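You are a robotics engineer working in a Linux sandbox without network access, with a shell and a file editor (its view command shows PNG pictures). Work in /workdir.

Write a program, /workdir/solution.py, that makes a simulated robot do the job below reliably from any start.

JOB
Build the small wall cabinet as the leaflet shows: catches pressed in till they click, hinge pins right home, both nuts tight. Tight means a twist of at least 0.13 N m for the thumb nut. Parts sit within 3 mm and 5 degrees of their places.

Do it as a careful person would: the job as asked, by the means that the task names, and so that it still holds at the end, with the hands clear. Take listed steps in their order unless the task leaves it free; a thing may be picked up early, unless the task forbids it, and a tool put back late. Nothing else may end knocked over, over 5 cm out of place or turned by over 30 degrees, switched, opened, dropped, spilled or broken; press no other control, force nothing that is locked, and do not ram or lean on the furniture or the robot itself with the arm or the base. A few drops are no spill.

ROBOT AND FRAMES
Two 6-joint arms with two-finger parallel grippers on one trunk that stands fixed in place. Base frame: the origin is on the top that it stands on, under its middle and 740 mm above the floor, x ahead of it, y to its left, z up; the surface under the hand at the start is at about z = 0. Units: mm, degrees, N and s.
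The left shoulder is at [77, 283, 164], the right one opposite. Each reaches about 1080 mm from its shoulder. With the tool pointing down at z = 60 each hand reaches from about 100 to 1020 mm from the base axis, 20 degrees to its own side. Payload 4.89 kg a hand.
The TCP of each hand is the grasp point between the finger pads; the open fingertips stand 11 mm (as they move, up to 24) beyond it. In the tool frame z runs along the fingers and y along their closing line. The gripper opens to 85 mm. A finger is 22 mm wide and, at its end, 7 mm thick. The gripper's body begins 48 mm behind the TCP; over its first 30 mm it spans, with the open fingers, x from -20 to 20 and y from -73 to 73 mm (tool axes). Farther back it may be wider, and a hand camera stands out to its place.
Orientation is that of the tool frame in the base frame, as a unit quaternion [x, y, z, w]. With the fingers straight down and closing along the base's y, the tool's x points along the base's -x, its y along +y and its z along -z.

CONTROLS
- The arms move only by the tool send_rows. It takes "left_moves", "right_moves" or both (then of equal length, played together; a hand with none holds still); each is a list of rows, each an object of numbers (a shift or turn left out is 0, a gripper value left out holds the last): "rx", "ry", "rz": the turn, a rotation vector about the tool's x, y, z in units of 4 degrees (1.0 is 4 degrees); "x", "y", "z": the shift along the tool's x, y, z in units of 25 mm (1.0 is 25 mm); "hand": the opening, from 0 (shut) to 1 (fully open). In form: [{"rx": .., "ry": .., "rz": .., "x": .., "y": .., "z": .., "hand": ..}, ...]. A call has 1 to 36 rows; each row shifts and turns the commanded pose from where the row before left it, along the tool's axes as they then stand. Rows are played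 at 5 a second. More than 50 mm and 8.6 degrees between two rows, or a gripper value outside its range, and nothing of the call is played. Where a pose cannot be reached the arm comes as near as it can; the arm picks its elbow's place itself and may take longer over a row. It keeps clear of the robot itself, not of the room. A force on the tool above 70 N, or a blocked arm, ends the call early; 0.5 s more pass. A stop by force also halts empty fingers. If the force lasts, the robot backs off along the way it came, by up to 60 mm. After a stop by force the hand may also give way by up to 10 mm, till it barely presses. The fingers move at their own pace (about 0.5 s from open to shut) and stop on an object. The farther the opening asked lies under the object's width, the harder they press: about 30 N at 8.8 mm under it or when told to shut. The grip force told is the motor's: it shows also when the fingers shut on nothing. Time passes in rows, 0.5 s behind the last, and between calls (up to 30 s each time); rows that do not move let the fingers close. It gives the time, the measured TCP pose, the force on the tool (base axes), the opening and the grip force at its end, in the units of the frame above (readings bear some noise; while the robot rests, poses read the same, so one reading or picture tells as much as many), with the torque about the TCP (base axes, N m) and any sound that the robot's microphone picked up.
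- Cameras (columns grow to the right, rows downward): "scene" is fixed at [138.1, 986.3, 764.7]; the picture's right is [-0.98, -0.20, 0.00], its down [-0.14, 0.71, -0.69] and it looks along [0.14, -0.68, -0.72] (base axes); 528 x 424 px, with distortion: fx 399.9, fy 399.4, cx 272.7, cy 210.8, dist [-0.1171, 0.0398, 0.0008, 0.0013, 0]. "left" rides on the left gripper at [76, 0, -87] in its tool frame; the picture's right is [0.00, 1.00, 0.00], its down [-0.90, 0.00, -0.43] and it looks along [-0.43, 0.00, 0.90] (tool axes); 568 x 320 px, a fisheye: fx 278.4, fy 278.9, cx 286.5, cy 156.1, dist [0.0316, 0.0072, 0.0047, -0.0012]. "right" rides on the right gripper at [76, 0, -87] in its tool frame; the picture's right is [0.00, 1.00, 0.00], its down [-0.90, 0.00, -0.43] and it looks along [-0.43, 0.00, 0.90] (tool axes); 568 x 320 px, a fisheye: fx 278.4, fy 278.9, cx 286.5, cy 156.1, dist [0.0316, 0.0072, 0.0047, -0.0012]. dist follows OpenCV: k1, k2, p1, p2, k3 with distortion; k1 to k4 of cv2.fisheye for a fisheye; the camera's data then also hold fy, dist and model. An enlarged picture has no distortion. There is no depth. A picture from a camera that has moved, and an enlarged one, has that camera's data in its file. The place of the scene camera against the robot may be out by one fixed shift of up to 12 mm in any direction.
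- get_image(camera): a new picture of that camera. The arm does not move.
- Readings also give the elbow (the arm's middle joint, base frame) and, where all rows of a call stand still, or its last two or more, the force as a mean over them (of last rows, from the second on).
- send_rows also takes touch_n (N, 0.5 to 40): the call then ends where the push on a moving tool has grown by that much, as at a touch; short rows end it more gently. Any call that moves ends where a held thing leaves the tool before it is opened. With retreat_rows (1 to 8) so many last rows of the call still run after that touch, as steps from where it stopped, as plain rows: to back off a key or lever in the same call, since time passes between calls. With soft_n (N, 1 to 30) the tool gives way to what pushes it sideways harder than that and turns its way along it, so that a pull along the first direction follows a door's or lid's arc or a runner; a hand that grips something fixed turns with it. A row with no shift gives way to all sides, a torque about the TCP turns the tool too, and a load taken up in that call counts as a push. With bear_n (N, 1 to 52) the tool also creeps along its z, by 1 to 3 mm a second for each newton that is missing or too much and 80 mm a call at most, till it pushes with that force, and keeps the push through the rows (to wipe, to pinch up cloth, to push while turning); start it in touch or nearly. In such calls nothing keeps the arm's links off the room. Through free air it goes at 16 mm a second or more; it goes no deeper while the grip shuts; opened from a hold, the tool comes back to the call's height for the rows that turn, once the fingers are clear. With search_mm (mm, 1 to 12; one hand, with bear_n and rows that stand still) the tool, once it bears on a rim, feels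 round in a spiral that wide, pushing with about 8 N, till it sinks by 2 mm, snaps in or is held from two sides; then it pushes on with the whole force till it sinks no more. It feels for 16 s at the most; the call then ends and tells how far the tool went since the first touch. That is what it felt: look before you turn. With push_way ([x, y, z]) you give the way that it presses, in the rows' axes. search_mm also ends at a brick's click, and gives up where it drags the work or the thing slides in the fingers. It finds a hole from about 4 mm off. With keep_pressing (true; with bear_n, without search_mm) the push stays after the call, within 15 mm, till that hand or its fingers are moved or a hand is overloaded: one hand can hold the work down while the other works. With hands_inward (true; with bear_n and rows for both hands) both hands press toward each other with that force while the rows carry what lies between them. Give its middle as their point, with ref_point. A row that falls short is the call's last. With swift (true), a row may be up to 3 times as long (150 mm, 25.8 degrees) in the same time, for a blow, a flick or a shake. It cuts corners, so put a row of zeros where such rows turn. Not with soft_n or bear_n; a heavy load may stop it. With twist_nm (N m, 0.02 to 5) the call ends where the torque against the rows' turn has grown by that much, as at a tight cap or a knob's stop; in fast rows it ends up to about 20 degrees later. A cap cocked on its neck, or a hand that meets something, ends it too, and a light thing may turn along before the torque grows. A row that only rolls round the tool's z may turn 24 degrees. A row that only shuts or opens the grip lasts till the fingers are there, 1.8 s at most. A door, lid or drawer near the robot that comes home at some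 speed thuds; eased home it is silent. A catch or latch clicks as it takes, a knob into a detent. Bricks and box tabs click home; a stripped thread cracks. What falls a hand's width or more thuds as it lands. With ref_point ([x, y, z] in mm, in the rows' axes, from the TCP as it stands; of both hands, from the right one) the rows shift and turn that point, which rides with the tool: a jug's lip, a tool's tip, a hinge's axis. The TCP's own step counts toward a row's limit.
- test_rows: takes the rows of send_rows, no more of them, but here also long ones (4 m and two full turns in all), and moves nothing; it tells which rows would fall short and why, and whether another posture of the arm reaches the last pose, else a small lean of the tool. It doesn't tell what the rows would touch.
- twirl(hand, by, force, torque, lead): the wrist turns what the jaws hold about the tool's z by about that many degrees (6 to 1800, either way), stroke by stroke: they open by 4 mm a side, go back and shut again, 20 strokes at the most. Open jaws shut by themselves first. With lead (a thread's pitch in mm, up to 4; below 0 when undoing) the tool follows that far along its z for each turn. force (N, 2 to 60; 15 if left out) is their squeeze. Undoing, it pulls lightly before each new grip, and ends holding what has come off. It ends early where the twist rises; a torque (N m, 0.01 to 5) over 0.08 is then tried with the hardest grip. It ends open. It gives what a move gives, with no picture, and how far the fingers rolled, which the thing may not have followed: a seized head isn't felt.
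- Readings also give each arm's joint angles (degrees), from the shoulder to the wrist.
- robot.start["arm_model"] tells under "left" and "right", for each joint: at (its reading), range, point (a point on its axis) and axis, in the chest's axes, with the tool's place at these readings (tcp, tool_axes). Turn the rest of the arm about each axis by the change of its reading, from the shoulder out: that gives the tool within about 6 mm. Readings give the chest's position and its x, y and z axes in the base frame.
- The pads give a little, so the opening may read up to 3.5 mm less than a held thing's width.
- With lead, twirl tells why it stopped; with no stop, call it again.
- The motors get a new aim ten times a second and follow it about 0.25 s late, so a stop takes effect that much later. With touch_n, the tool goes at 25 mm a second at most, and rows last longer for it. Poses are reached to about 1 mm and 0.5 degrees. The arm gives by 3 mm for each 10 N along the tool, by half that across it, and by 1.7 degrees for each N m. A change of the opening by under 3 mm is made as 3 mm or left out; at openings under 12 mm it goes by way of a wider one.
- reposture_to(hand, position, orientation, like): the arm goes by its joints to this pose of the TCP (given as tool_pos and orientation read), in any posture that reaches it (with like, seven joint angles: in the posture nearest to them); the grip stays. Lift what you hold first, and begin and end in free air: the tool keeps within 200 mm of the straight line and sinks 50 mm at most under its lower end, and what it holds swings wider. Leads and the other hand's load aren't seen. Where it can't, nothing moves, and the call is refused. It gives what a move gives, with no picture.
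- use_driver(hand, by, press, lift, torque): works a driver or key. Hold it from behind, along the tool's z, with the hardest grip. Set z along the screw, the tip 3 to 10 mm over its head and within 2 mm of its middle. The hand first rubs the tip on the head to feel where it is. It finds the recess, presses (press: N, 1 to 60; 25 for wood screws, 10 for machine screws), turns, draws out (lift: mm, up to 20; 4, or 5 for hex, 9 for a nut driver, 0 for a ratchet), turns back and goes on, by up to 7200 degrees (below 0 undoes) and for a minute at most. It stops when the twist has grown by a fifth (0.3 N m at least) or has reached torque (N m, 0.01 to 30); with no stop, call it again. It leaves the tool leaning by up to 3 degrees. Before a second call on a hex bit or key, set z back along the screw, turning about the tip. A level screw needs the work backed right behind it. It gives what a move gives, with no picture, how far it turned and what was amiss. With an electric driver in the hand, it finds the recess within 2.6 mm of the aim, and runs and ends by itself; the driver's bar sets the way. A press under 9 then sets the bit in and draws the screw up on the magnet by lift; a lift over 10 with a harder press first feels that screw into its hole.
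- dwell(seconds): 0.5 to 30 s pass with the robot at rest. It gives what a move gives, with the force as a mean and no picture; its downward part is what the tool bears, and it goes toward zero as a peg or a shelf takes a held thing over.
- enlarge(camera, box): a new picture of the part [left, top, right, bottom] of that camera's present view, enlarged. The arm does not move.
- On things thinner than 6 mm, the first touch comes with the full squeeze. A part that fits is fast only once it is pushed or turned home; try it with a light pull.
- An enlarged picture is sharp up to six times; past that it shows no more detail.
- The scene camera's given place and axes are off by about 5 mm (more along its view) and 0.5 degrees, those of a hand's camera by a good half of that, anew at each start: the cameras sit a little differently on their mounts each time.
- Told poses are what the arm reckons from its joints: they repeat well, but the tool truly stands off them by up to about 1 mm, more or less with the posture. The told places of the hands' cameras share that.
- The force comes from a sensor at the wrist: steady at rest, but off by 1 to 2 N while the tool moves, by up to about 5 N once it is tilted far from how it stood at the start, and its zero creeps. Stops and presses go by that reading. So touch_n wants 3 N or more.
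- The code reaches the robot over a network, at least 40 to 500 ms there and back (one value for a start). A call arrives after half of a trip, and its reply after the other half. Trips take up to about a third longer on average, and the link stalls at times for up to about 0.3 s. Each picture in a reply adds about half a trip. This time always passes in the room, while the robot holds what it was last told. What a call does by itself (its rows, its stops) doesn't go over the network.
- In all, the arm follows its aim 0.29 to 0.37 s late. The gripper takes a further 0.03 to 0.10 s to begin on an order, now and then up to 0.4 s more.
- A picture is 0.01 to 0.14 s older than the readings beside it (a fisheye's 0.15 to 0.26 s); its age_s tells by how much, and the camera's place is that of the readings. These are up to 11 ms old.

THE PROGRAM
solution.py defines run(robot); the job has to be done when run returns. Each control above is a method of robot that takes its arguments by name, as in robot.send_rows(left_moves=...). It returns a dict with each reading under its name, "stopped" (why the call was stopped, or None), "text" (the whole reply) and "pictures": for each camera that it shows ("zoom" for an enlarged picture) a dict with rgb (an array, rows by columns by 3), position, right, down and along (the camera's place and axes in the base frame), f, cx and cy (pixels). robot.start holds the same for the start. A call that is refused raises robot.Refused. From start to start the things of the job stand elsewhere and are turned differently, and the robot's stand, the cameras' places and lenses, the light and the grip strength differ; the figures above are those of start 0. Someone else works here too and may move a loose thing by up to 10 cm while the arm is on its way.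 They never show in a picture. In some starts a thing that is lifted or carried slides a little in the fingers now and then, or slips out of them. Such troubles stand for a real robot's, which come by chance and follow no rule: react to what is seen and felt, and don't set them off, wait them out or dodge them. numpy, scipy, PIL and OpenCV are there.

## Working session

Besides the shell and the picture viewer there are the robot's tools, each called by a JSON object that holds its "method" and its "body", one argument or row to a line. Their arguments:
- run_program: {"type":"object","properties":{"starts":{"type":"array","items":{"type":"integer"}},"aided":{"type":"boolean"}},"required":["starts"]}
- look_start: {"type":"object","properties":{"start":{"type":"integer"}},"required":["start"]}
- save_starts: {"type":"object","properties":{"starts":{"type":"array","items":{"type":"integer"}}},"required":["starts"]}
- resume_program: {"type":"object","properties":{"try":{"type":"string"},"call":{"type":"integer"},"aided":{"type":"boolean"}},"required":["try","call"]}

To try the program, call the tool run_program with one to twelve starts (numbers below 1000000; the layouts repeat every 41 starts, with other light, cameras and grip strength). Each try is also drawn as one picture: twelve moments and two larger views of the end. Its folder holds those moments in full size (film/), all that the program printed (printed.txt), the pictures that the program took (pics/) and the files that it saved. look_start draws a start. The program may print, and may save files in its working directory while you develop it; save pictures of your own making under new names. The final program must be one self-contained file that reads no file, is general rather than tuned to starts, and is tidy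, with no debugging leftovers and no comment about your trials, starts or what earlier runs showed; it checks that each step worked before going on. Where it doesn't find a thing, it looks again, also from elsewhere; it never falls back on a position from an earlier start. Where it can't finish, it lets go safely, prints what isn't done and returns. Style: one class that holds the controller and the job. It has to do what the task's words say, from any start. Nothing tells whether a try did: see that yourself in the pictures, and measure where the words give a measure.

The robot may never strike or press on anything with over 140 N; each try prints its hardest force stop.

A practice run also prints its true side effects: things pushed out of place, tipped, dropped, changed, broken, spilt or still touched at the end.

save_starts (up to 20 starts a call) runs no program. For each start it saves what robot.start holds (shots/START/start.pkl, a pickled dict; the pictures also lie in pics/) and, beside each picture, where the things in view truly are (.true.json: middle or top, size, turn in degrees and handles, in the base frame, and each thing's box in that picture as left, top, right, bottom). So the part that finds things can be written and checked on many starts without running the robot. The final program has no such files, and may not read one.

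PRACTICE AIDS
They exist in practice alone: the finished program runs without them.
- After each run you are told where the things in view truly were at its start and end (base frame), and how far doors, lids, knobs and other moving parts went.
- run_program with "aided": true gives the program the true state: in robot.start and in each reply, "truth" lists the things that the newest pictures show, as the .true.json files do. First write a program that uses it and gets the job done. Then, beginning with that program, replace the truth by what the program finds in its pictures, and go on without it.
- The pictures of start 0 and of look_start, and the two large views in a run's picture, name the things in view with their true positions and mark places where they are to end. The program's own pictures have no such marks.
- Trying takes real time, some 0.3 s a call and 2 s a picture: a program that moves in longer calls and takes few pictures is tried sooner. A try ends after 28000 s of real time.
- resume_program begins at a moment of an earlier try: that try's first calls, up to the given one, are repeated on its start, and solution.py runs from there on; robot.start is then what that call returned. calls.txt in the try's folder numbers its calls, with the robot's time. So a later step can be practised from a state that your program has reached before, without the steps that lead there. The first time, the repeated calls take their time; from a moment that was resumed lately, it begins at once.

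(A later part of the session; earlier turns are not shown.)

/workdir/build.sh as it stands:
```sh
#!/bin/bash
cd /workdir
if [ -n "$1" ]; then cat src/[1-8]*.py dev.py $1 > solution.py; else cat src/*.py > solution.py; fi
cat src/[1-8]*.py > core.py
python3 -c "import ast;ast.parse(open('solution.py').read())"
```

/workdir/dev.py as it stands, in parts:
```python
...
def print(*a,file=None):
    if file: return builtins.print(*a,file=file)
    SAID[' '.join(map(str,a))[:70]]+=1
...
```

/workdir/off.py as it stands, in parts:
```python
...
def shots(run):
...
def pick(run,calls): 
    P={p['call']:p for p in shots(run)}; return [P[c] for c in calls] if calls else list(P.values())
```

```bash
cd /workdir && cat src/60_job.py src/70_run.py src/90_main.py
```

```text
    # ------------------------------------------------------------------ the job

    def prepare(self):
        """Looks over the table and gauges both cameras."""
        if self.cabinet is None:
            self.survey()
        for hand in HANDS:
            if hand not in self.calibrated:
                self.calibrate(hand)

    def make_room(self):
        """Draws the cabinet nearer if the leaflet stands in the way of a hinge pin."""
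        ends = np.c_[at(self.cabinet.pose, [(s * 232, HINGE_Y, HINGE_Z - 6) for s in (1, -1)]), (8, 8)]
        others = [thing for thing in self.things if thing.name != "leaflet"]
        lack = 10 - self.clearance(ends, others)
        self.note("room", round(lack, 1))
        if lack < 3:
            return
        walls = [self.cabinet.pose @ frame((s * 144, 25, RIM), 90 + flip) @ from_above(-20, 12.0)[0]
                 for s in (1, -1) for flip in (0, 180)]
        near = sorted(walls, key=lambda T: T[0, 3])[:2]
        free = self.clearance(np.c_[at(self.cabinet.pose, filling("cabinet")[:, :3]), filling("cabinet")[:, 3]],
                              [self.cabinet, *self.loose("leaflet")])
        pull = np.array([-min(1.15 * lack, free - 3, 35), 0, 0])
        self.note("pull", pull, free)
        for hand, T in sorted(((hand, T) for hand in HANDS for T in near), key=lambda way: -self.ease(*way, 30, self.cabinet, 60)):
            if self.go(hand, shift(z=60) @ T, [T, shift(*pull) @ T], opening=34):
                if self.lower(hand, T, beyond=0) < 3:
                    self.grip(hand, 0)
                    self.slide(hand, pull, step=3, rest=2)
                    self.set_cabinet(shift(*pull) @ self.cabinet.pose)
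                    self.grip(hand, 34)
                self.back_off(hand, 80)
                self.look_for_cabinet(hand)
                return

    def insert(self, hand, seat, entry):
        """Lowers the held part by `entry` into its seat, feeling for the way in if it bears on the rim."""
        goal = self.aim(hand, seat)
        self.settle(hand, shift(z=entry + 9) @ goal)
        seated = min(entry / 2, 12)
        short = self.lower(hand, goal, 5)
        self.note("  short", round(short, 2))
        for _ in range(2):
            if short > seated:
                self.feel_in(hand)
                short = self.lower(hand, goal, 7)
                self.note("  short", round(short, 2), at(inv(goal), self.pose(hand)[:3, 3]).round(2))
        if 2 < short <= seated:
            self.note("  pressed", round(self.lower(hand, goal, 14), 2))
        if short > seated:
            self.slide(hand, UP * (entry + 25 - short), step=15)
            raise RuntimeError("the " + self.held[hand].name + " did not go in")

    def set_in(self, name, seat, entry):
        """Puts a board or a rail into its grooves, or a spacer or the bar on the studs."""
        hand, seat = self.bring(name, seat, UP * (entry + 22))
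        self.insert(hand, seat, entry)
        self.release(hand, seat, back=entry + 50)

    def stand_up(self):
        """Turns a lying catch on to its stem, with a grip that leans over its magnet."""
        if not self.loose("lying catch"):
            return
        catch = ([thing for thing in self.held.values() if thing is not None] + self.loose("lying catch"))[0]
        places = [frame(spot + 10.5 * UP, yaw) @ inv(LIE) for spot in self.free_spots(catch)[:4] for yaw in range(0, 360, 45)]
        hand = self.fetch("lying catch", places)
        catch = self.held[hand]
        self.put_down(hand, places)
        catch.name, catch.pose = "standing catch", frame(catch.pose[:3, 3])

    def set_catch(self, block):
        if not self.loose("standing catch", "lying catch"):
            self.survey()
        if not self.loose("standing catch"):
            self.stand_up()
        hand, seat = self.bring("standing catch", frame((*block, BLOCK_TOP + 2.5)), UP * 38)
        goal = self.aim(hand, seat)
        self.settle(hand, shift(z=16) @ goal)
        short = self.lower(hand, goal, 6)
        heard = self.state["text"]
        if "snap" not in heard and short > 4:
            heard += self.feel_in(hand, 12)["text"]
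        if "snap" not in heard:
            heard += self.send(hand, [{}] * 8, bear_n=25)["text"]
        self.note("  short", round(short, 2), at(inv(goal), self.pose(hand)[:3, 3]).round(2))
        if "snap" not in heard:
            self.slide(hand, UP * 35, step=15)
            raise RuntimeError("the catch did not click")
        self.release(hand, seat, back=50)

    def mesh_knuckles(self, hand, seat, sway):
        """Levels the held door and lowers it, swaying on its stud, till its knuckles drop between the cabinet's."""
        for _ in range(4):
            pose = self.measure_door(hand)
            self.move(hand, shift(z=24) @ self.aim(hand, seat), step=5, turn=1, rest=4)
            if norm(turn_between(pose, self.cabinet.pose)) < 1:
                break
        goal = self.aim(hand, seat)
        self.settle(hand, shift(z=20) @ goal)
        start = shift(z=-20) @ self.pose(hand)
        hanging = self.torque(hand)
        sways = [shift(z=15.5 - 0.9 * i) @ start @ spin(UP * sway * (-1) ** i) for i in range(7)]
        self.move(hand, *sways, shift(z=9.5) @ start, shift(z=7) @ start, step=3, turn=0.61, rest=4)
        relief = (self.torque(hand) - hanging) @ self.cabinet.pose[:3, 0]
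        self.note("  relief", round(relief, 2), self.force(hand), hanging)
        if abs(relief) < 0.18:
            short = self.lower(hand, goal, 5, 3, 2.5)
            self.note("  short", round(short, 2), self.force(hand), self.torque(hand))
            if short < 3.5:
                return True
        self.slide(hand, UP * (goal[2, 3] + 24 - self.pose(hand)[2, 3]), step=4, rest=4)
        return False

    def set_door(self):
        seat, slowly = frame((0, 0, RIM)), {"step": 20, "turn": 3, "rest": 5}
        hand = self.fetch("door", [self.cabinet.pose @ seat])
        door = self.held[hand]
        self.measure_door(hand)
        for aside in (130, 90, 60):
            if self.go(hand, shift(*self.cabinet.pose[:3, :3] @ (0, -aside, 100)) @ self.aim(hand, seat), **slowly):
                picture = self.shoot(hand, at(self.cabinet.pose, [(x, y, RIM) for x in (-170, 170) for y in (0, 130)]))
                if not (self.find_cabinet(picture) or self.find_cabinet(picture, 120)):
                    self.note("cabinet unseen")
                break
        if not self.go(hand, shift(z=30) @ self.aim(hand, seat), [self.aim(hand, seat)], **slowly):
            raise RuntimeError("no way to the cabinet with the door")
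        if not any(self.mesh_knuckles(hand, seat, sway) for sway in (1.5, 2.4)):
            raise RuntimeError("the door's knuckles did not go between the cabinet's")
        self.release(hand, seat, 20, 100)
        picture = self.look_for_cabinet(hand)
        pose, share = self.fit([(picture, lightness, face_outline)], door.pose, (3, 3, 5, 2, 2, 1), (3, 1.5, 0.7, 0.4))
        hinges = self.scan(picture, lightness, knuckle_outline(((98, 112), (136, 150)), HINGE_Z), self.cabinet.pose, 3, (0,), 0.7)
        self.note("  lies", round(share, 2), (pose - door.pose)[:3, 3].round(1), turn_between(door.pose, pose).round(1),
                  round(hinges[0][0], 2), (inv(self.cabinet.pose) @ hinges[0][1])[:2, 3].round(1))

    def push_pin(self, hand, seat, side):
        """Pushes the held pin in from outside. A pin that misses or is home takes the loose cabinet along."""
        out = side * self.cabinet.pose[:3, 0]
        self.settle(hand, shift(*out * 55) @ self.aim(hand, seat), out * 3)
        for push in (12, 14, 20, 16, 8):
            out, start = side * self.cabinet.pose[:3, 0], self.pose(hand)
            before = (start - self.aim(hand, seat))[:3, 3] @ out
            self.slide(hand, -out * min(push, before + 4), step=3, touch_n=12, rest=3)
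            self.sight_hinge(hand, side)
            left = (self.pose(hand) - self.aim(hand, seat))[:3, 3] @ out
            self.note("  pin", round(left, 2), at(inv(self.aim(hand, seat)), self.pose(hand)[:3, 3]).round(2), self.force(hand))
            if left < 2.3 and before + 2.5 < push:
                return True
            if left > 2.3 and before - left < min(push, before) - 5:
                break
        self.slide(hand, out * (58 - left), step=5, rest=2)
        self.sight_hinge(hand, side)
        return False

    def set_pin(self, side):
        seat = frame((side * 134.5, HINGE_Y, HINGE_Z), 90 + 90 * side)
        hand, seat = self.bring("pin", seat, np.array([side * 56.0, 0, 22]), lambda hand: self.sight_hinge(hand, side))
        if not any(self.push_pin(hand, shift(z=higher) @ seat, side) for higher in (0, 2.3, -2.3, 4.6)):
            self.back_off(hand, 40)
            self.set_aside(hand)
            raise RuntimeError("the pin did not go home")
        self.release(hand, seat, back=50)

    def start_thread(self, hand, goal, press):
        """Sets the held nut on its stud and turns it back and on; True if a light pull then finds it held."""
        self.settle(hand, shift(z=15) @ goal)
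        free, wrist = self.force(hand)[2], self.state[hand + "_joint angles"][-1]
        back = np.clip(80, 45 - wrist, 170 - wrist)
        self.note("  short", round(self.lower(hand, goal, 3.5, step=2.5), 2), at(inv(goal), self.pose(hand)[:3, 3]).round(2))
        self.send(hand, [{"rz": -back / 40}] * 10 + [{"rz": 3.0}] * 18 + [{}] * 2, bear_n=press)
        self.slide(hand, UP * (3.5 + press / 4), step=2, rest=4)
        pull = free - self.force(hand)[2]
        self.note("  pull", round(pull, 2), at(inv(goal), self.pose(hand)[:3, 3]).round(2))
        if pull > 1.2:
            self.slide(hand, UP * -3.0, step=2, rest=2)
        else:
            self.slide(hand, UP * 12, step=4)
            self.move(hand, self.pose(hand) @ spin(UP * (back - 216) / 2), shift(z=28) @ goal, rest=3)
        return pull > 1.2

    def set_nut(self, stud):
        hand, seat = self.bring("nut", frame((*stud, RIM + 48.5)), UP * 28)
        nut = self.held[hand]
        for press in (4, 5, 6):
            goal = self.aim(hand, seat)
            if self.start_thread(hand, goal, press):
                break
            self.glance(hand)
            self.measure_held(hand)
        else:
            self.set_aside(hand)
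            raise RuntimeError("the nut did not take the thread")
        self.held[hand], tight = None, False
        for _ in range(4):
            if not tight:
                reply = self.call("twirl", hand=hand, by=1200, force=15, torque=0.17, lead=1.0)
                tight = "rose to the torque" in reply["text"] and self.pose(hand)[2, 3] < goal[2, 3] + 3
        self.held[hand] = nut
        self.note("  end", tight, at(inv(goal), self.pose(hand)[:3, 3]).round(2))
        self.release(hand, seat, back=50)

    def steps(self):
        yield "looking over the table", self.prepare, ()
        yield "making room", self.make_room, ()
        for i, block in enumerate(BLOCKS, 1):
            yield f"catch {i}", self.set_catch, (block,)
        for i, x in enumerate(GROOVES, 1):
            yield f"shelf {i}", self.set_in, ("shelf", frame((x, 0, FLOOR + 36), 90), RIM - FLOOR)
        yield "divider", self.set_in, ("divider", frame((0, 0, FLOOR + 29)), RIM - FLOOR)
        for i, x in enumerate(NOTCHES, 1):
            yield f"rail {i}", self.set_in, ("rail", frame((x, 0, NOTCH_FLOOR + 4), 90), RIM - NOTCH_FLOOR)
        yield "door", self.set_door, ()
        for i, side in enumerate(sorted((1, -1), key=lambda side: -side * self.cabinet.pose[0, 0]), 1):
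            yield f"hinge pin {i}", self.set_pin, (side,)
        for i, stud in enumerate(STUDS, 1):
            yield f"spacer {i}", self.set_in, ("spacer", frame((*stud, RIM + 22)), STUD_TOP - DOOR_THICK)
        yield "pull bar", self.set_in, ("bar", frame((0, STUDS[0][1], RIM + 36)), STUD_TOP - 32)
        for i, stud in enumerate(STUDS, 1):
            yield f"nut {i}", self.set_nut, (stud,)

    def attempt(self, label, step, arguments):
        """Does a step, trying again after a setback; False if it cannot be done."""
        for _ in range(6):
            try:
                step(*arguments)
                return True
            except (RuntimeError, self.robot.Refused) as setback:
                print(label + ":", setback)
                self.note("SETBACK", label, setback)
        return False

    def let_go(self, hand):
        """Sets down what the hand holds, if anything, and takes the hand out of the way."""
        if self.held[hand] is not None:
            self.set_aside(hand)
        self.park(hand)

    def run(self):
        steps = self.steps()
        for label, step, arguments in steps:
            if not self.attempt(label, step, arguments):
                print("Not done:", ", ".join([label] + [later for later, _, _ in steps]))
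                break
        else:
            print("The cabinet is built.")
        for hand in HANDS:
            self.attempt("clearing the " + hand + " hand", self.let_go, (hand,))


def run(robot):
    CabinetBuilder(robot).run()
```

```bash
cd /workdir && ./build.sh && cat x_drop.py && cat off.py show.py ed.py && ls runs | tail -30
```

```text
class Drop(Dev):
    def steps(s):
        yield "looking over the table", s.prepare, ()
        s.rng=np.random.default_rng(int(abs(s.cabinet.pose[0,3])*1000))
        b=['shelf','divider']; s.rng.shuffle(b)
        for n in ('catch','spacer','nut','pin','bar','rail',b[0],'door'): yield 'drop '+n, s.drop, (n,)
        yield 'final survey', s.last, ()
    def last(s):
        for hand,place,yaw in VIEWS[0]:
            if s.go(hand, frame(place, yaw) @ DOWN, opening=85): s.shoot(hand, at(s.pose(hand) @ MOUNT, [(-198, -270, 300), (198, 126, 300)]))
    def drop(s,n):
        if s.tag in s.tried: return
        s.tried.append(s.tag)
        for t in s.loose(*(('standing catch','lying catch') if n=='catch' else (n,))):
            hand=s.pick(t,s.plans(t,[t.pose],KINDS[t.name].grasps+list(KINDS[t.name].makeshift[:2])))
            if hand: break
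        else: return
        way=(s.cabinet.pose-s.pose(hand))[:3,3]*(1,1,0); k=s.rng.integers(0,4)*(s.rng.random()<.7)
        goal=shift(*unit(way)*(14 if n=='door' else 35)*k+UP*s.rng.uniform(0,40))@s.pose(hand)
        rows=s.rows_along([s.pose(hand),goal],30 if n!='door' else 15)+[{}]; rows[max(len(rows)-3,0)]['hand']=(t.width+4)/85
        s.held[hand]=None; s.forget(t); s.send(hand,rows); s.call('dwell',seconds=2); place=s.pose(hand)[:3,3]*(1,1,0); s.note('dropped',n,s.pose(hand)[:3,3].round())
        s.slide(hand,UP*60); s.grip(hand,85)
        for dy in (-55,55):
            if any(s.go(h,frame(place+(0,dy,z),yaw)@shift(-10)@DOWN) and (hand:=h) for z in (270,340) for h in (hand,OTHER[hand]) for yaw in (0,-60*SIDE[h])):
                s.shoot(hand,s.ring(place,230 if n in('door','shelf','divider') else 190))
Drop.tried=[]
import glob, pickle, os, sys, json
import numpy as np, cv2
from PIL import Image, ImageDraw
from core import *
np.set_printoptions(precision=2, suppress=True, linewidth=170)
class R: start=pickle.load(open('/workdir/shots/9/start.pkl','rb'))
def builder(): return CabinetBuilder(R)
def shots(run):
    fs=sorted(glob.glob(run+'/p[0-9]*.pkl'),key=lambda f:int(os.path.basename(f)[1:-4])); ims=sorted(glob.glob(run+'/pics/*zoom.png'),key=lambda f:int(os.path.basename(f).split('_')[0]))
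    out=[]
    for f,i in zip(fs,ims[len(ims)-len(fs):]):
        p=pickle.load(open(f,'rb')); p['rgb']=np.array(Image.open(i).convert('RGB'),np.float32); p['file']=i; out.append(p)
        if 'free' in p: p['free']=np.unpackbits(p['free']).reshape(568,568)
        else:
            s=builder(); s.state=dict(s.state); h=p['hand']; o=OTHER[h]; s.state[h+'_gripper_width']=p['width']; T=s.parked(o)
            s.state[o+'_tool_pos']=T[:3,3]; s.state[o+'_orientation']=Rotation.from_matrix(T[:3,:3]).as_quat(); p['free']=s.free_view(p,False)
    return out
def draw(s,p,items,scale=1,crop=None):
    im=Image.fromarray(p['rgb'].astype('u1')).resize((568*scale,568*scale),Image.BICUBIC); d=ImageDraw.Draw(im); allp=[]
    for T,outline,*col in items:
        Tc=inv(s.camera(p))@T; e=outline(inv(Tc)[:3,3]); P=at(Tc,e[:,:3]); ok=s.in_sight(p,P)
        for (u,v),o in zip((s.project(p,P)+.5)*scale-.5,ok):
            d.ellipse([u-.6,v-.6,u+.6,v+.6],fill=(col[0] if col else (255,0,0)) if o else (0,120,255)); allp.append((u,v))
    if crop:
        a=np.array(allp); c=(a.min(0)+a.max(0))/2; im=im.crop((c[0]-crop,c[1]-crop,c[0]+crop,c[1]+crop))
    return im
def sheet(ims,out='view/a.png',cols=4,size=400,labels=None):
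    rows=(len(ims)+cols-1)//cols; M=Image.new('RGB',(cols*size,rows*size))
    for k,i in enumerate(ims):
        if isinstance(i,np.ndarray): i=Image.fromarray(i.clip(0,255).astype('u1'))
        i=i.resize((size,size*i.height//i.width),Image.LANCZOS)
        if labels: ImageDraw.Draw(i).text((3,3),str(labels[k]),fill=(255,255,0))
        M.paste(i,(k%cols*size,k//cols*size))
    M.save(out)
def truth_cab(p):
    c=[t for t in p['truth'] if t['name']=='small cabinet'][0]
    return frame((*c['centre'][:2],0),c['yaw'])@shift(0,6.75,0)
def overlay(p,names=None,scale=2):
    s=builder(); s.mount[p['hand']]=p['mount']; items=[]
    for n,pose,seat,in_hand,held in p['things']:
        if KINDS[n].outline and (names is None or n in names): items.append((p['tool']@in_hand if held else pose,KINDS[n].outline,(0,255,0) if held else (255,0,0)))
    return draw(s,p,items,scale)
def pick(run,calls): 
    P={p['call']:p for p in shots(run)}; return [P[c] for c in calls] if calls else list(P.values())
from off import *
# show.py cols size run:calls ...
ims=[];labs=[]
for a in sys.argv[3:]:
    run,_,c=a.partition(':'); raw=run.endswith('!'); run=glob.glob('runs/'+run.rstrip('!'))[0]
    for p in pick(run,[int(x) for x in c.split(',') if x]): ims.append(p['rgb'] if raw else overlay(p)); labs.append('%s #%d %s'%(run[5:],p['call'],p['tag']))
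sheet(ims,cols=int(sys.argv[1]),size=int(sys.argv[2]),labels=labs)
def sub(p,*pairs):
    p='/workdir/src/'+p; s=open(p).read()
    for a,b in zip(pairs[::2],pairs[1::2]):
        assert a in s,(p,a)
        s=s.replace(a,b)
    open(p,'w').write(s)
def block(p,start,end,new):
    p='/workdir/src/'+p; s=open(p).read(); i=s.index(start); j=s.index(end,i+1) if end else len(s)
    open(p,'w').write(s[:i]+new+s[j:])
023_start15
023_start18
023_start23
023_start25
023_start28
023_start3
023_start4
023_start5
023_start9
024_start14
025_start42
025_start43
025_start46
025_start47
025_start50
025_start55
026_start83
026_start87
026_start91
026_start96
027_start10
027_start12
027_start16
027_start19
027_start20
027_start21
027_start24
027_start6
027_start7
027_start8
```

```bash
cd /workdir && cat runs/027_start8/printed.txt | head -20; grep -n -i "stop\|70\|SETBACK\|LOST" runs/027_start8/log.txt | grep -i "SETBACK\|LOST\|force on\|stops so far: [1-9]" | cut -c1-300 | head -12
```

```text
drop bar: the grip missed the bar; The cabinet is built.
39:  #151 306s send_ r  [423.8, -557.1, 58.9] F [-0.9, -0.1, 1.3] T [0.0, -0.1, 0.0] w 26.6 | stops so far: 1, the hardest at 70 N / stopped in row 5 (right hand): the force on the tool passed its limit at 70 N (the readings are from after the stop); the commanded pose is now the measured one
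40:  #152 308s send_ r  [423.9, -557.2, 58.2] F [0.6, -0.1, 11.4] T [-0.42, -0.02, 0.04] w 26.6 | stops so far: 1, the hardest at 70 N
41:  #153 310s send_ r  [423.9, -557.1, 58.4] F [0.2, 0.4, 17.9] T [-0.68, -0.09, 0.0] w 26.6 | stops so far: 1, the hardest at 70 N
42:  #154 312s send_ r  [424.0, -557.1, 58.5] F [-1.3, 1.8, 21.9] T [-0.86, -0.15, -0.04] w 26.6 | stops so far: 1, the hardest at 70 N
43:  #155 314s send_ r  [423.9, -556.9, 58.9] F [-3.1, 3.5, 25.9] T [-1.08, -0.15, -0.17] w 26.6 | stops so far: 1, the hardest at 70 N
44:  #156 316s send_ r  [423.9, -557.0, 58.8] F [-2.9, 3.5, 27.7] T [-1.13, -0.16, -0.11] w 26.6 | stops so far: 1, the hardest at 70 N
45:  #157 317s send_ r touch_n=6 [423.7, -557.2, 58.4] F [0.2, 0.3, 2.3] T [-0.1, -0.07, 0.01] w 26.6 | stops so far: 1, the hardest at 70 N / stopped in row 3 (right hand): touch; 
47:  #158 318s send_ r  [423.7, -557.1, 58.7] F [-0.3, 0.7, 1.8] T [-0.08, -0.06, -0.01] w 26.3 | stops so far: 1, the hardest at 70 N
48:  #159 320s send_ r  [423.4, -557.1, 138.3] F [-0.6, -0.4, -0.3] T [0.05, -0.09, -0.01] w 26.6 | stops so far: 1, the hardest at 70 N
50:#160 SETBACK drop bar the grip missed the bar
51:  #161 322s dwell r seconds=0.5 [423.4, -557.1, 138.2] F [-0.7, -0.5, -0.2] T [0.05, -0.1, -0.01] w 26.6 | stops so far: 1, the hardest at 70 N
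53:  #163 329s send_ r  [352.5, -440.9, 138.9] F [-0.2, -0.4, 0.3] T [0.05, -0.05, -0.01] w 18.7 | stops so far: 1, the hardest at 70 N
```

```bash
cd /workdir && sed -n '25,52p' runs/027_start8/log.txt | cut -c1-260; python3 - <<'E'
from off import *
for p in shots('runs/027_start8'): print(p['call'],p['tag'],end='; ')
p=pick('runs/027_start8',[150])[0] if 0 else None
E
```

```text
#104 nut examine [(np.float64(4.9), np.float64(0.69), array([114.7,  79. ,   8.6]), np.float64(0.0), np.float64(0.0))]
  #108 233s send_ l touch_n=6 [114.6, 78.7, 27.6] F [-0.5, 0.3, 0.3] T [-0.05, -0.06, 0.01] w 31.3 | 
#109   grip 19.1 [-0.5  0.   0. ] [-0.32 -0.02 -0.04]
  #112 240s send_ l  [210.3, 33.6, 137.8] F [-0.6, -0.4, -0.8] T [0.02, -0.08, 0.0] w 24.1 | heard: thud
#113 dropped nut [210.  34. 138.]
== drop pin at call 122, 254 s, cpu 135
#126 pick pin left 885 lean 0 at [-29.  -0.  20.]
#127 pin examine [(np.float64(0.9), np.float64(0.73), array([ 215.2, -188.9,   24. ]), np.float64(90.0), np.float64(0.0))]
  #131 270s send_ l touch_n=6 [215.3, -217.8, 44.1] F [-0.4, 0.0, -0.2] T [-0.01, -0.04, 0.02] w 22.7 | 
#132   grip 11.9 [-0.4 -0.1 -0.1] [0.1  0.21 0.04]
#136 dropped pin [ 215. -218.  151.]
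== drop bar at call 145, 290 s, cpu 136
#149 pick bar right 868 lean 0 at [-68.   0.  21.]
#150 bar examine [(np.float64(1.6), np.float64(1.0), array([ 357.4, -538.7,    3.8]), np.float64(164.6), np.float64(0.0)), (np.float64(1.5), np.float64(1.0), array([ 357.6, -538.7,    4.2]), np.float64(164.6), np.float64(-0.2))]
  #151 306s send_ r  [423.8, -557.1, 58.9] F [-0.9, -0.1, 1.3] T [0.0, -0.1, 0.0] w 26.6 | stops so far: 1, the hardest at 70 N / stopped in row 5 (right hand): the force on the tool passed its limit at 70 N (the readings are from after the stop); the commande
  #152 308s send_ r  [423.9, -557.2, 58.2] F [0.6, -0.1, 11.4] T [-0.42, -0.02, 0.04] w 26.6 | stops so far: 1, the hardest at 70 N
  #153 310s send_ r  [423.9, -557.1, 58.4] F [0.2, 0.4, 17.9] T [-0.68, -0.09, 0.0] w 26.6 | stops so far: 1, the hardest at 70 N
  #154 312s send_ r  [424.0, -557.1, 58.5] F [-1.3, 1.8, 21.9] T [-0.86, -0.15, -0.04] w 26.6 | stops so far: 1, the hardest at 70 N
  #155 314s send_ r  [423.9, -556.9, 58.9] F [-3.1, 3.5, 25.9] T [-1.08, -0.15, -0.17] w 26.6 | stops so far: 1, the hardest at 70 N
  #156 316s send_ r  [423.9, -557.0, 58.8] F [-2.9, 3.5, 27.7] T [-1.13, -0.16, -0.11] w 26.6 | stops so far: 1, the hardest at 70 N
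  #157 317s send_ r touch_n=6 [423.7, -557.2, 58.4] F [0.2, 0.3, 2.3] T [-0.1, -0.07, 0.01] w 26.6 | stops so far: 1, the hardest at 70 N / stopped in row 3 (right hand): touch; 
#157   grip 26.6 [0.2 0.3 2.3] [  0.8    0.3  -32.69]
  #158 318s send_ r  [423.7, -557.1, 58.7] F [-0.3, 0.7, 1.8] T [-0.08, -0.06, -0.01] w 26.3 | stops so far: 1, the hardest at 70 N
  #159 320s send_ r  [423.4, -557.1, 138.3] F [-0.6, -0.4, -0.3] T [0.05, -0.09, -0.01] w 26.6 | stops so far: 1, the hardest at 70 N
#160 bar examine [(np.float64(0.0), np.float64(1.0), array([ 357.6, -538.7,    3.7]), np.float64(164.6), np.float64(0.0)), (np.float64(0.3), np.float64(1.0), array([ 357.8, -538.8,    4.1]), np.float64(164.6), np.float64(-0.1))]
#160 SETBACK drop bar the grip missed the bar
  #161 322s dwell r seconds=0.5 [423.4, -557.1, 138.2] F [-0.7, -0.5, -0.2] T [0.05, -0.1, -0.01] w 26.6 | stops so far: 1, the hardest at 70 N
== drop rail at call 161, 322 s, cpu 138
6 looking over the table; 9 looking over the table; 12 looking over the table; 15 looking over the table; 20 looking over the table; 23 looking over the table; 26 looking over the table; 31 looking over the table; 34 looking over the table; 37 looking over the table; 42 looking over the table; 45 looking over the table; 48 looking over the table; 55 drop catch; 72 drop catch; 75 drop catch; 81 drop spacer; 95 drop spacer; 98 drop spacer; 104 drop nut; 118 drop nut; 121 drop nut; 127 drop pin; 141 drop pin; 144 drop pin; 150 drop bar; 160 drop bar; 164 drop rail; 178 drop rail; 181 drop rail; 188 drop divider; 203 drop divider; 206 drop divider; 210 drop door; 224 drop door; 227 drop door; 231 final survey; 234 final survey; 237 final survey; 240 final survey; 245 final survey; 248 final survey; 251 final survey; 
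```

```bash
cd /workdir && python3 show.py 2 560 027_start8:23,150,160,240; python3 - <<'E'
from off import *
p=pick('runs/027_start8',[150])[0]
for t in p['truth']: print(t)
E
```

```text
{'name': 'small cabinet', 'centre': [390.0, -55.0, 46.0], 'size': [300.0, 234.0, 92.0], 'yaw': -99.0, 'tilt': 0, 'foot_top_z': [0.0, 92.0]}
{'name': 'slotted shelf', 'centre': [356.0, -302.0, 42.0], 'size': [204.0, 6.0, 72.0], 'yaw': -2.0, 'tilt': 0, 'foot_top_z': [6.0, 78.0]}
{'name': 'slotted shelf', 'centre': [355.0, -337.0, 42.0], 'size': [204.0, 6.0, 72.0], 'yaw': -2.0, 'tilt': 0, 'foot_top_z': [6.0, 78.0]}
{'name': 'long divider', 'centre': [357.0, -267.0, 35.0], 'size': [284.0, 6.0, 58.0], 'yaw': -2.0, 'tilt': 0, 'foot_top_z': [6.0, 64.0]}
{'name': 'guard rail', 'centre': [354.0, -372.0, 22.0], 'size': [8.0, 8.0, 205.0], 'yaw': -92.0, 'tilt': 90, 'foot_top_z': [18.0, 26.0]}
{'name': 'guard rail', 'centre': [353.0, -407.0, 22.0], 'size': [8.0, 8.0, 205.0], 'yaw': -92.0, 'tilt': 90, 'foot_top_z': [18.0, 26.0]}
{'name': 'guard rail', 'centre': [352.0, -442.0, 22.0], 'size': [8.0, 8.0, 205.0], 'yaw': -92.0, 'tilt': 90, 'foot_top_z': [18.0, 26.0]}
{'name': 'small cabinet door', 'centre': [443.0, 365.0, 51.0], 'size': [300.0, 233.0, 54.0], 'yaw': 168.0, 'tilt': 0, 'foot_top_z': [24.0, 78.0]}
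{'name': 'hinge pin', 'centre': [215.0, 133.0, 24.0], 'size': [12.0, 12.0, 71.0], 'yaw': 6.0, 'tilt': 90, 'foot_top_z': [18.0, 30.0]}
{'name': 'spacer', 'centre': [134.0, -34.0, 10.0], 'size': [14.0, 14.0, 20.0], 'yaw': 8.0, 'tilt': 0, 'foot_top_z': [0.0, 20.0]}
{'name': 'hinge pin', 'centre': [215.0, -189.0, 24.0], 'size': [12.0, 12.0, 71.0], 'yaw': 0.0, 'tilt': 90, 'foot_top_z': [16.0, 31.0]}
{'name': 'pull bar', 'centre': [358.0, -539.0, 4.0], 'size': [160.0, 16.0, 8.0], 'yaw': 165.0, 'tilt': 0, 'foot_top_z': [0.0, 8.0]}
{'name': 'magnet catch', 'centre': [188.0, -73.0, 7.0], 'size': [14.0, 14.0, 21.0], 'yaw': 0.0, 'tilt': 90, 'foot_top_z': [-2.0, 15.0]}
{'name': 'thumb nut', 'centre': [144.0, 205.0, 10.0], 'size': [20.0, 20.0, 17.0], 'yaw': 15.0, 'tilt': 87, 'foot_top_z': [-4.0, 23.0]}
{'name': 'magnet catch', 'centre': [169.0, -75.0, 7.0], 'size': [14.0, 14.0, 21.0], 'yaw': 143.0, 'tilt': 90, 'foot_top_z': [-2.0, 16.0]}
{'name': 'thumb nut', 'centre': [170.0, -201.0, 9.0], 'size': [20.0, 20.0, 17.0], 'yaw': 163.0, 'tilt': 0, 'foot_top_z': [0.0, 17.0]}
```

View /workdir/view/a.png

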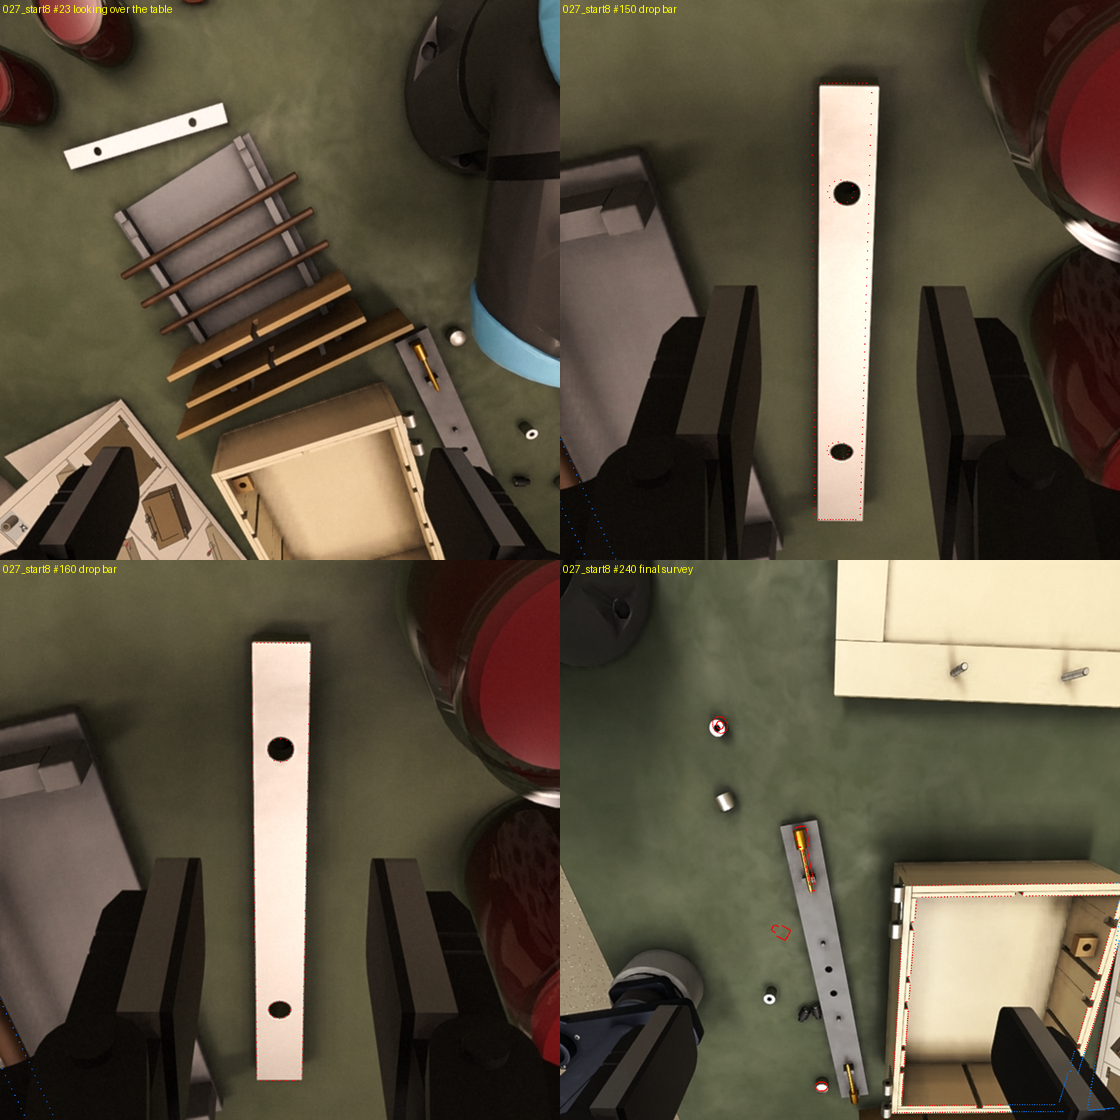

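```bash
cd /workdir && grep -H "LOST" runs/*/log.txt | cut -c1-160; echo; for r in runs/02[3-7]*; do echo "$r $(grep -c '  grip ' $r/log.txt) grips"; done | tr '\n' ';'; echo; for n in 12 20; do grep -n -B7 "SETBACK drop rail" runs/027_start$n/log.txt | cut -c1-230 | sed -E 's/np\.float64//g' | head -12; done
```

```text
runs/019_start9/log.txt:#84 LOST lying catch [161.5 102.5  96.5]
runs/019_start9/log.txt:#313 LOST divider [407.5 -39.4 169.6]
runs/023_start1/log.txt:#135 LOST lying catch [147.3  -2.4  95.2]
runs/023_start23/log.txt:#823 LOST nut [298.5 -99.2 340.3]
runs/023_start25/log.txt:#497 LOST spacer [486.7 237.7 186.1]
runs/025_start47/log.txt:#333 LOST bar [ 207.4 -293.2  130. ]
runs/027_start10/log.txt:#62 LOST standing catch [227.9 204.4 140.2]

runs/023_start0 17 grips;runs/023_start1 23 grips;runs/023_start14 18 grips;runs/023_start15 19 grips;runs/023_start18 18 grips;runs/023_start23 19 grips;runs/023_start25 19 grips;runs/023_start28 19 grips;runs/023_start3 19 grips;runs/023_start4 17 grips;runs/023_start5 19 grips;runs/023_start9 17 grips;runs/024_start14  grips;runs/025_start42 10 grips;runs/025_start43 10 grips;runs/025_start46 8 grips;runs/025_start47 8 grips;runs/025_start50 8 grips;runs/025_start55 9 grips;runs/026_start83 3 grips;runs/026_start87 5 grips;runs/026_start91 3 grips;runs/026_start96 4 grips;runs/027_start10 8 grips;runs/027_start12 8 grips;runs/027_start16 8 grips;runs/027_start19 7 grips;runs/027_start20 8 grips;runs/027_start21 8 grips;runs/027_start24 7 grips;runs/027_start6 8 grips;runs/027_start7 8 grips;runs/027_start8 8 grips;
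42-#161 dropped bar [ 408. -252.  186.]
43-== drop rail at call 170, 352 s, cpu 144
44-#172 pick rail right 882 lean 0 at [-0.  0. 18.]
45-#173 rail examine [((5.3), (0.67), array([ 394.9, -323.6,   22. ]), (20.4), (0.0))]
46-  #177 364s send_ r touch_n=6 [395.4, -323.6, 47.3] F [-0.8, -0.2, 1.1] T [0.06, -0.18, 0.0] w 18.8 | stopped in row 7 (right hand): touch; 
47-#177   grip 18.8 [-0.8 -0.2  1.1] [-0.53 -0.15 -7.62]
48-#180 rail examine [((0.1), (0.7), array([ 394.7, -323.6,   22. ]), (20.4), (0.0))]
49:#180 SETBACK drop rail the grip missed the rail
43-#166 dropped bar [ 462. -200.  160.]
44-== drop rail at call 175, 318 s, cpu 140
45-#180 pick rail left 882 lean 0 at [-0.  0. 18.]
46-#181 rail examine [((2.5), (0.76), array([ 465.8, -270. ,   21.8]), (9.1), (0.0))]
47-  #185 341s send_ l touch_n=6 [465.5, -270.2, 54.6] F [0.3, 0.0, 1.5] T [0.02, 0.01, 0.0] w 19.2 | stopped in row 5 (left hand): touch; 
48-#185   grip 19.2 [0.3 0.  1.5] [  0.34  -0.19 -15.13]
49-#188 rail examine [((0.1), (0.71), array([ 465.7, -270. ,   21.8]), (9.1), (0.0))]
50:#188 SETBACK drop rail the grip missed the railgrep: runs/024_start14/log.txt: No such file or directory
```

```bash
cd /workdir; cat ksim.py | head -70
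```

```text
"""kinematic stand-in: checks only the planning (reach, ways, relays) on the seen layouts"""
from off import *
import time, io, contextlib
L=pickle.load(open('layouts.pkl','rb'))
class Rb:
    start=R.start
    class Refused(Exception): pass
class K(CabinetBuilder):
    def __init__(s,n):
        super().__init__(Rb); s.state=dict(s.state,stopped=None,text=''); s.out=[]; s.tests=0; s.bad=0; s.rows=0; s.n=n
        rng=np.random.default_rng(n); T=L[n]
        for t in T:
            k=t['name'].split()[-1]; c=np.array(t['centre']); y=t['yaw']
            if k=='cabinet': s.cabinet=s.add(k,frame((*c[:2],0),y)@shift(0,6.75,0))
            elif k=='door': s.add(k,frame((*c[:2],30),y)@shift(0,6.75,0))
            elif k in('shelf','divider','bar'): s.add(k,frame(c,y))
            elif k=='rail': s.add(k,frame(c,y+90))
            elif k in('nut','spacer'): s.add(k,frame((*c[:2],{'nut':8.5,'spacer':10}[k]+10*(c[2]>14))))
            elif k=='catch': s.add('lying catch',frame(c,y+180)) if c[2]<9 else s.add('standing catch',frame((*c[:2],12.5)))
            elif k=='leaflet': s.add(k,frame((c[0]-81,c[1],0)))
        P=[np.array(t['centre']) for t in T if t['name'].endswith('pin')] or [np.array([215.,333,24]),np.array([215.,11,24])]
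        for a,b in (P,P[::-1]): s.add('pin',frame(a,np.degrees(np.arctan2(*(b-a)[1::-1]))))
        if not s.loose('leaflet'): s.add('leaflet',frame((max(at(s.cabinet.pose,corners('cabinet'))[:,0].max()+20,540),s.cabinet.pose[1,3]+20,0)))
        s.add_fixtures([]); s.wall=max(700,s.loose('leaflet')[0].pose[0,3]+185)
        for k in('nut','spacer'):
            while s.missing(k):
                p=np.r_[rng.uniform((70,0),(330,450)),KINDS[k].heights[0]]
                if s.clearance(np.array([[*p,10]]))>15 and norm(p[:2]-(60,420))>100 and norm(p[:2])>120: s.add(k,frame(p))
        pts=np.array([(x,y,0.) for x in range(130,560,25) for y in range(-400,420,25)])
        s.bare_places=np.array([p for p in pts if s.clearance(np.array([[p[0],p[1],25,0]]))>30 and min(norm(p[:2]-(60,420)),norm(p[:2]-(60,-420)))>130])
        s.calibrated={'left','right'}
        for h,p,y in (('left',(260,400,380),-60),('right',(400,-170,300),0)): s.put(h,frame(p,y)@DOWN)
    def put(s,h,T): s.state[h+'_tool_pos']=T[:3,3].copy(); s.state[h+'_orientation']=Rotation.from_matrix(T[:3,:3]).as_quat()
    def judge(s,h,T,w):
        a=s.joints(h,T)
        if a is None: return 'joint'
        g=s.gripper_balls(w).copy(); g[:3,3]+=12; g[3:6,3]-=10; g[6:15,3]-=8; g[23:32,3]-=8; B=np.vstack([a[3]-(0,0,0,8),np.c_[at(T,g[:,:3]),g[:,3]]])
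        if a[0][2]>159 or s.gap(B,a[1])<25: return "the robot's body"
        B=np.vstack([B,a[2],a[1][-8:]])
        if s.gap(B,MAST0)<12: return "the robot's body"
        o=OTHER[h]; O=s.pose(o); b=s.joints(o,O); g=s.gripper_balls(s.width(o))
        if s.gap(B,np.vstack([*b[1:],np.c_[at(O,g[:,:3]),g[:,3]]]))<24: return 'the other arm'
    def call(s,name,**k):
        s.state=dict(s.state,stopped=None,text='heard: snap')
        if name=='twirl': s.state['text']=s.state['stopped']='the twist at the wrist rose to the torque asked for'
        if name not in('send_rows','test_rows'): return s.state
        h='left' if 'left_moves' in k else 'right'; T=s.pose(h); w=s.width(h); s.tests+=name=='test_rows'
        for r in k[h+'_moves']:
            T1=T@shift(*[25*r.get(a,0) for a in 'xyz'])@spin([4*r.get('r'+a,0) for a in 'xyz'])
            if 'hand' in r: w=r['hand']*85 or s.want
            if r and (name=='test_rows' or len(k[h+'_moves'])<8):
                why=s.judge(h,T1,w)
                if why:
                    if name=='test_rows': s.bad+=1; return dict(text='fall short '+why)
                    s.out.append('SHORT(%s)'%why); s.state['text']='out of reach'; break
            T=T1
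        if name=='test_rows': return dict(text='every row is in reach')
        s.rows+=len(k[h+'_moves']); s.put(h,T); s.state[h+'_gripper_width']=w; return s.state
    def take(s,hand,thing,grasp,width,turn): s.want=width; return super().take(hand,thing,grasp,width,turn)
    def lower(s,hand,goal,*a,**k): return super().lower(hand,goal,beyond=0)
    want=12.
    def settle(s,hand,goal,*a,**k): s.move(hand,goal)
    def examine(s,*a): return True
    def shoot(s,*a): return None
    def find_cabinet(s,*a): return True
    def measure_held(s,*a): return True
    def fit(s,v,p,*a,**k): return p,1.
    def scan(s,pic,sh,o,p,*a): return [(1.,p)]
    def sight_hinge(s,*a): return True
    def start_thread(s,h,g,f): s.move(h,g); return True
```

```bash
cd /workdir && ls runs/023_start23 | grep -v "^p[0-9]" | tr '\n' ' '; for r in 023_start23 023_start25 023_start1 025_start47; do echo; echo == $r; grep -A12 LOST runs/$r/log.txt | grep -v "stock\|^  #" | sed -E 's/np\.float64//g' | cut -c1-170 | head -9; grep -B8 LOST runs/$r/log.txt | sed -E 's/np\.float64//g'| cut -c1-250 | tail -6; done
```

```text
calls.txt film film.png log.txt pics printed.txt solution.py state_catch_1.pkl state_catch_2.pkl state_clearing_the_left_hand.pkl state_clearing_the_right_hand.pkl state_divider.pkl state_door.pkl state_hinge_pin_1.pkl state_hinge_pin_2.pkl state_looking_over_the_table.pkl state_making_room.pkl state_nut_1.pkl state_nut_2.pkl state_pull_bar.pkl state_rail_1.pkl state_rail_2.pkl state_rail_3.pkl state_shelf_1.pkl state_shelf_2.pkl state_spacer_1.pkl state_spacer_2.pkl 
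== 023_start23
#823 LOST nut [298.5 -99.2 340.3]
#823 SETBACK x the nut slipped out of the fingers
== clearing the left hand at call 826, 1801 s, cpu 313
== clearing the right hand at call 827, 1802 s, cpu 313
== end 1806 s, cpu 313
#818 cabinet 0.62 0.53 [424.46  64.57  -0.8 ] -102.56
#821 cabinet 0.65 0.61 [423.82  59.34  -0.79] -102.54
#821 cabinet 0.74 0.59 [424.3   61.58  -0.69] -102.56
#821 SETBACK nut 2 the cabinet was not found
  #823 1792s send_ l  [298.5, -99.2, 340.3] F [0.1, -0.7, 0.2] T [0.1, 0.03, 0.0] w 0.0 | heard: thud / stopped in row 6 (left hand): the held thing left the tool; the commanded pose is now the measured one
#823 LOST nut [298.5 -99.2 340.3]

== 023_start25
#497 LOST spacer [486.7 237.7 186.1]
#497 SETBACK spacer 1 the spacer slipped out of the fingers
#499 pick spacer right 833 lean 0 at [-0.  0. 20.]
#500 spacer examine [((0.8), (1.0), array([305.9, -78.7,  10.1]), (0.0), (0.0))]
#506   grip 13.7 [0.2 0.5 0.7] [-0.18  0.47  0.2 ]
#513 cabinet 0.37 0.48 [414.58 101.61  -0.11] -88.67
#516 cabinet 0.54 0.51 [414.9   97.44  -0.09] -88.54
#516 cabinet 0.62 0.36 [414.04  92.01   0.01] -86.69
#519 cabinet 0.63 0.53 [415.09  95.23  -0.02] -88.54
#487 pick spacer left 852 lean 0 at [-0.  0. 20.]
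#488 spacer examine [((1.0), (1.0), array([447.4, 328.3,  10.2]), (0.0), (0.0))]
  #492 948s send_ l touch_n=6 [448.0, 328.2, 30.7] F [-0.4, -0.3, 0.6] T [0.04, -0.07, 0.01] w 28.4 | 
#493   grip 13.1 [-0.3 -0.3  0.8] [-0.6  -0.1  -0.36]
  #497 954s send_ l  [486.7, 237.7, 186.1] F [-0.8, -0.7, 0.2] T [0.08, -0.12, -0.01] w 0.0 | heard: thud / stopped in row 5 (left hand): the held thing left the tool; the commanded pose is now the measured one
#497 LOST spacer [486.7 237.7 186.1]

== 023_start1
#135 LOST lying catch [147.3  -2.4  95.2]
#135 SETBACK catch 1 the lying catch slipped out of the fingers
#137 pick lying catch right 623 lean 50 at [18.  0. 18.]
#138 lying catch examine [((2.8), (0.75), array([99.3, 98.4,  6.9]), (112.9), (0.0))]
#143   grip 14.0 [0.2 0.3 1.8] [-0.45 -0.05 -0.28]
#152   down 1.78
#156 pick standing catch right 870 lean 0 at [-3.  0. 24.]
#157 standing catch examine [((1.0), (0.5), array([129.8,  24.6,  10.5]), (0.0), (0.0))]
#162   grip 13.6 [-0.8 -0.7  0. ] [-0.36  0.22 -0.02]
#125 pick lying catch right 795 lean 50 at [18.  0. 18.]
#126 lying catch examine [((8.0), (0.79), array([ 198.3, -104.3,    6.9]), (120.0), (-0.1))]
  #130 310s send_ r touch_n=6 [189.7, -89.3, 24.5] F [-0.2, 0.9, 0.3] T [-0.07, 0.03, 0.01] w 28.4 | 
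#131   grip 14.0 [-0.5  0.9  0.3] [-0.19  0.03  0.38]
  #135 318s send_ r  [147.3, -2.4, 95.2] F [0.0, -0.2, 0.6] T [0.02, -0.03, -0.05] w 0.0 | stopped in row 8 (right hand): the held thing left the tool; the commanded pose is now the measured one
#135 LOST lying catch [147.3  -2.4  95.2]

== 025_start47
#333 LOST bar [ 207.4 -293.2  130. ]
#333 SETBACK pull bar the bar slipped out of the fingers
#376 SETBACK pull bar no bar was found
#418 SETBACK pull bar no bar was found
#460 SETBACK pull bar no bar was found
#502 SETBACK pull bar no bar was found
#544 SETBACK pull bar no bar was found
== nut 1 at call 545, 1357 s, cpu 632
#325 pick bar left 887 lean 0 at [-0.  0. 21.]
#326 bar examine [((0.7), (0.99), array([ 207.4, -292. ,    4.5]), (82.5), (0.5)), ((2.7), (0.8), array([ 207.7, -289.9,    6.5]), (82.5), (-0.1))]
  #330 654s send_ l touch_n=6 [207.7, -292.5, 25.5] F [0.8, 0.1, -0.8] T [-0.01, 0.11, 0.01] w 30.4 | 
#331   grip 16.0 [ 0.9 -0.1 -0.7] [-0.31  0.46  0.22]
  #333 659s send_ l  [207.4, -293.2, 130.0] F [0.6, 0.3, -0.3] T [-0.03, 0.09, 0.0] w 0.0 | stopped in row 6 (left hand): the held thing left the tool; the commanded pose is now the measured one
#333 LOST bar [ 207.4 -293.2  130. ]
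```

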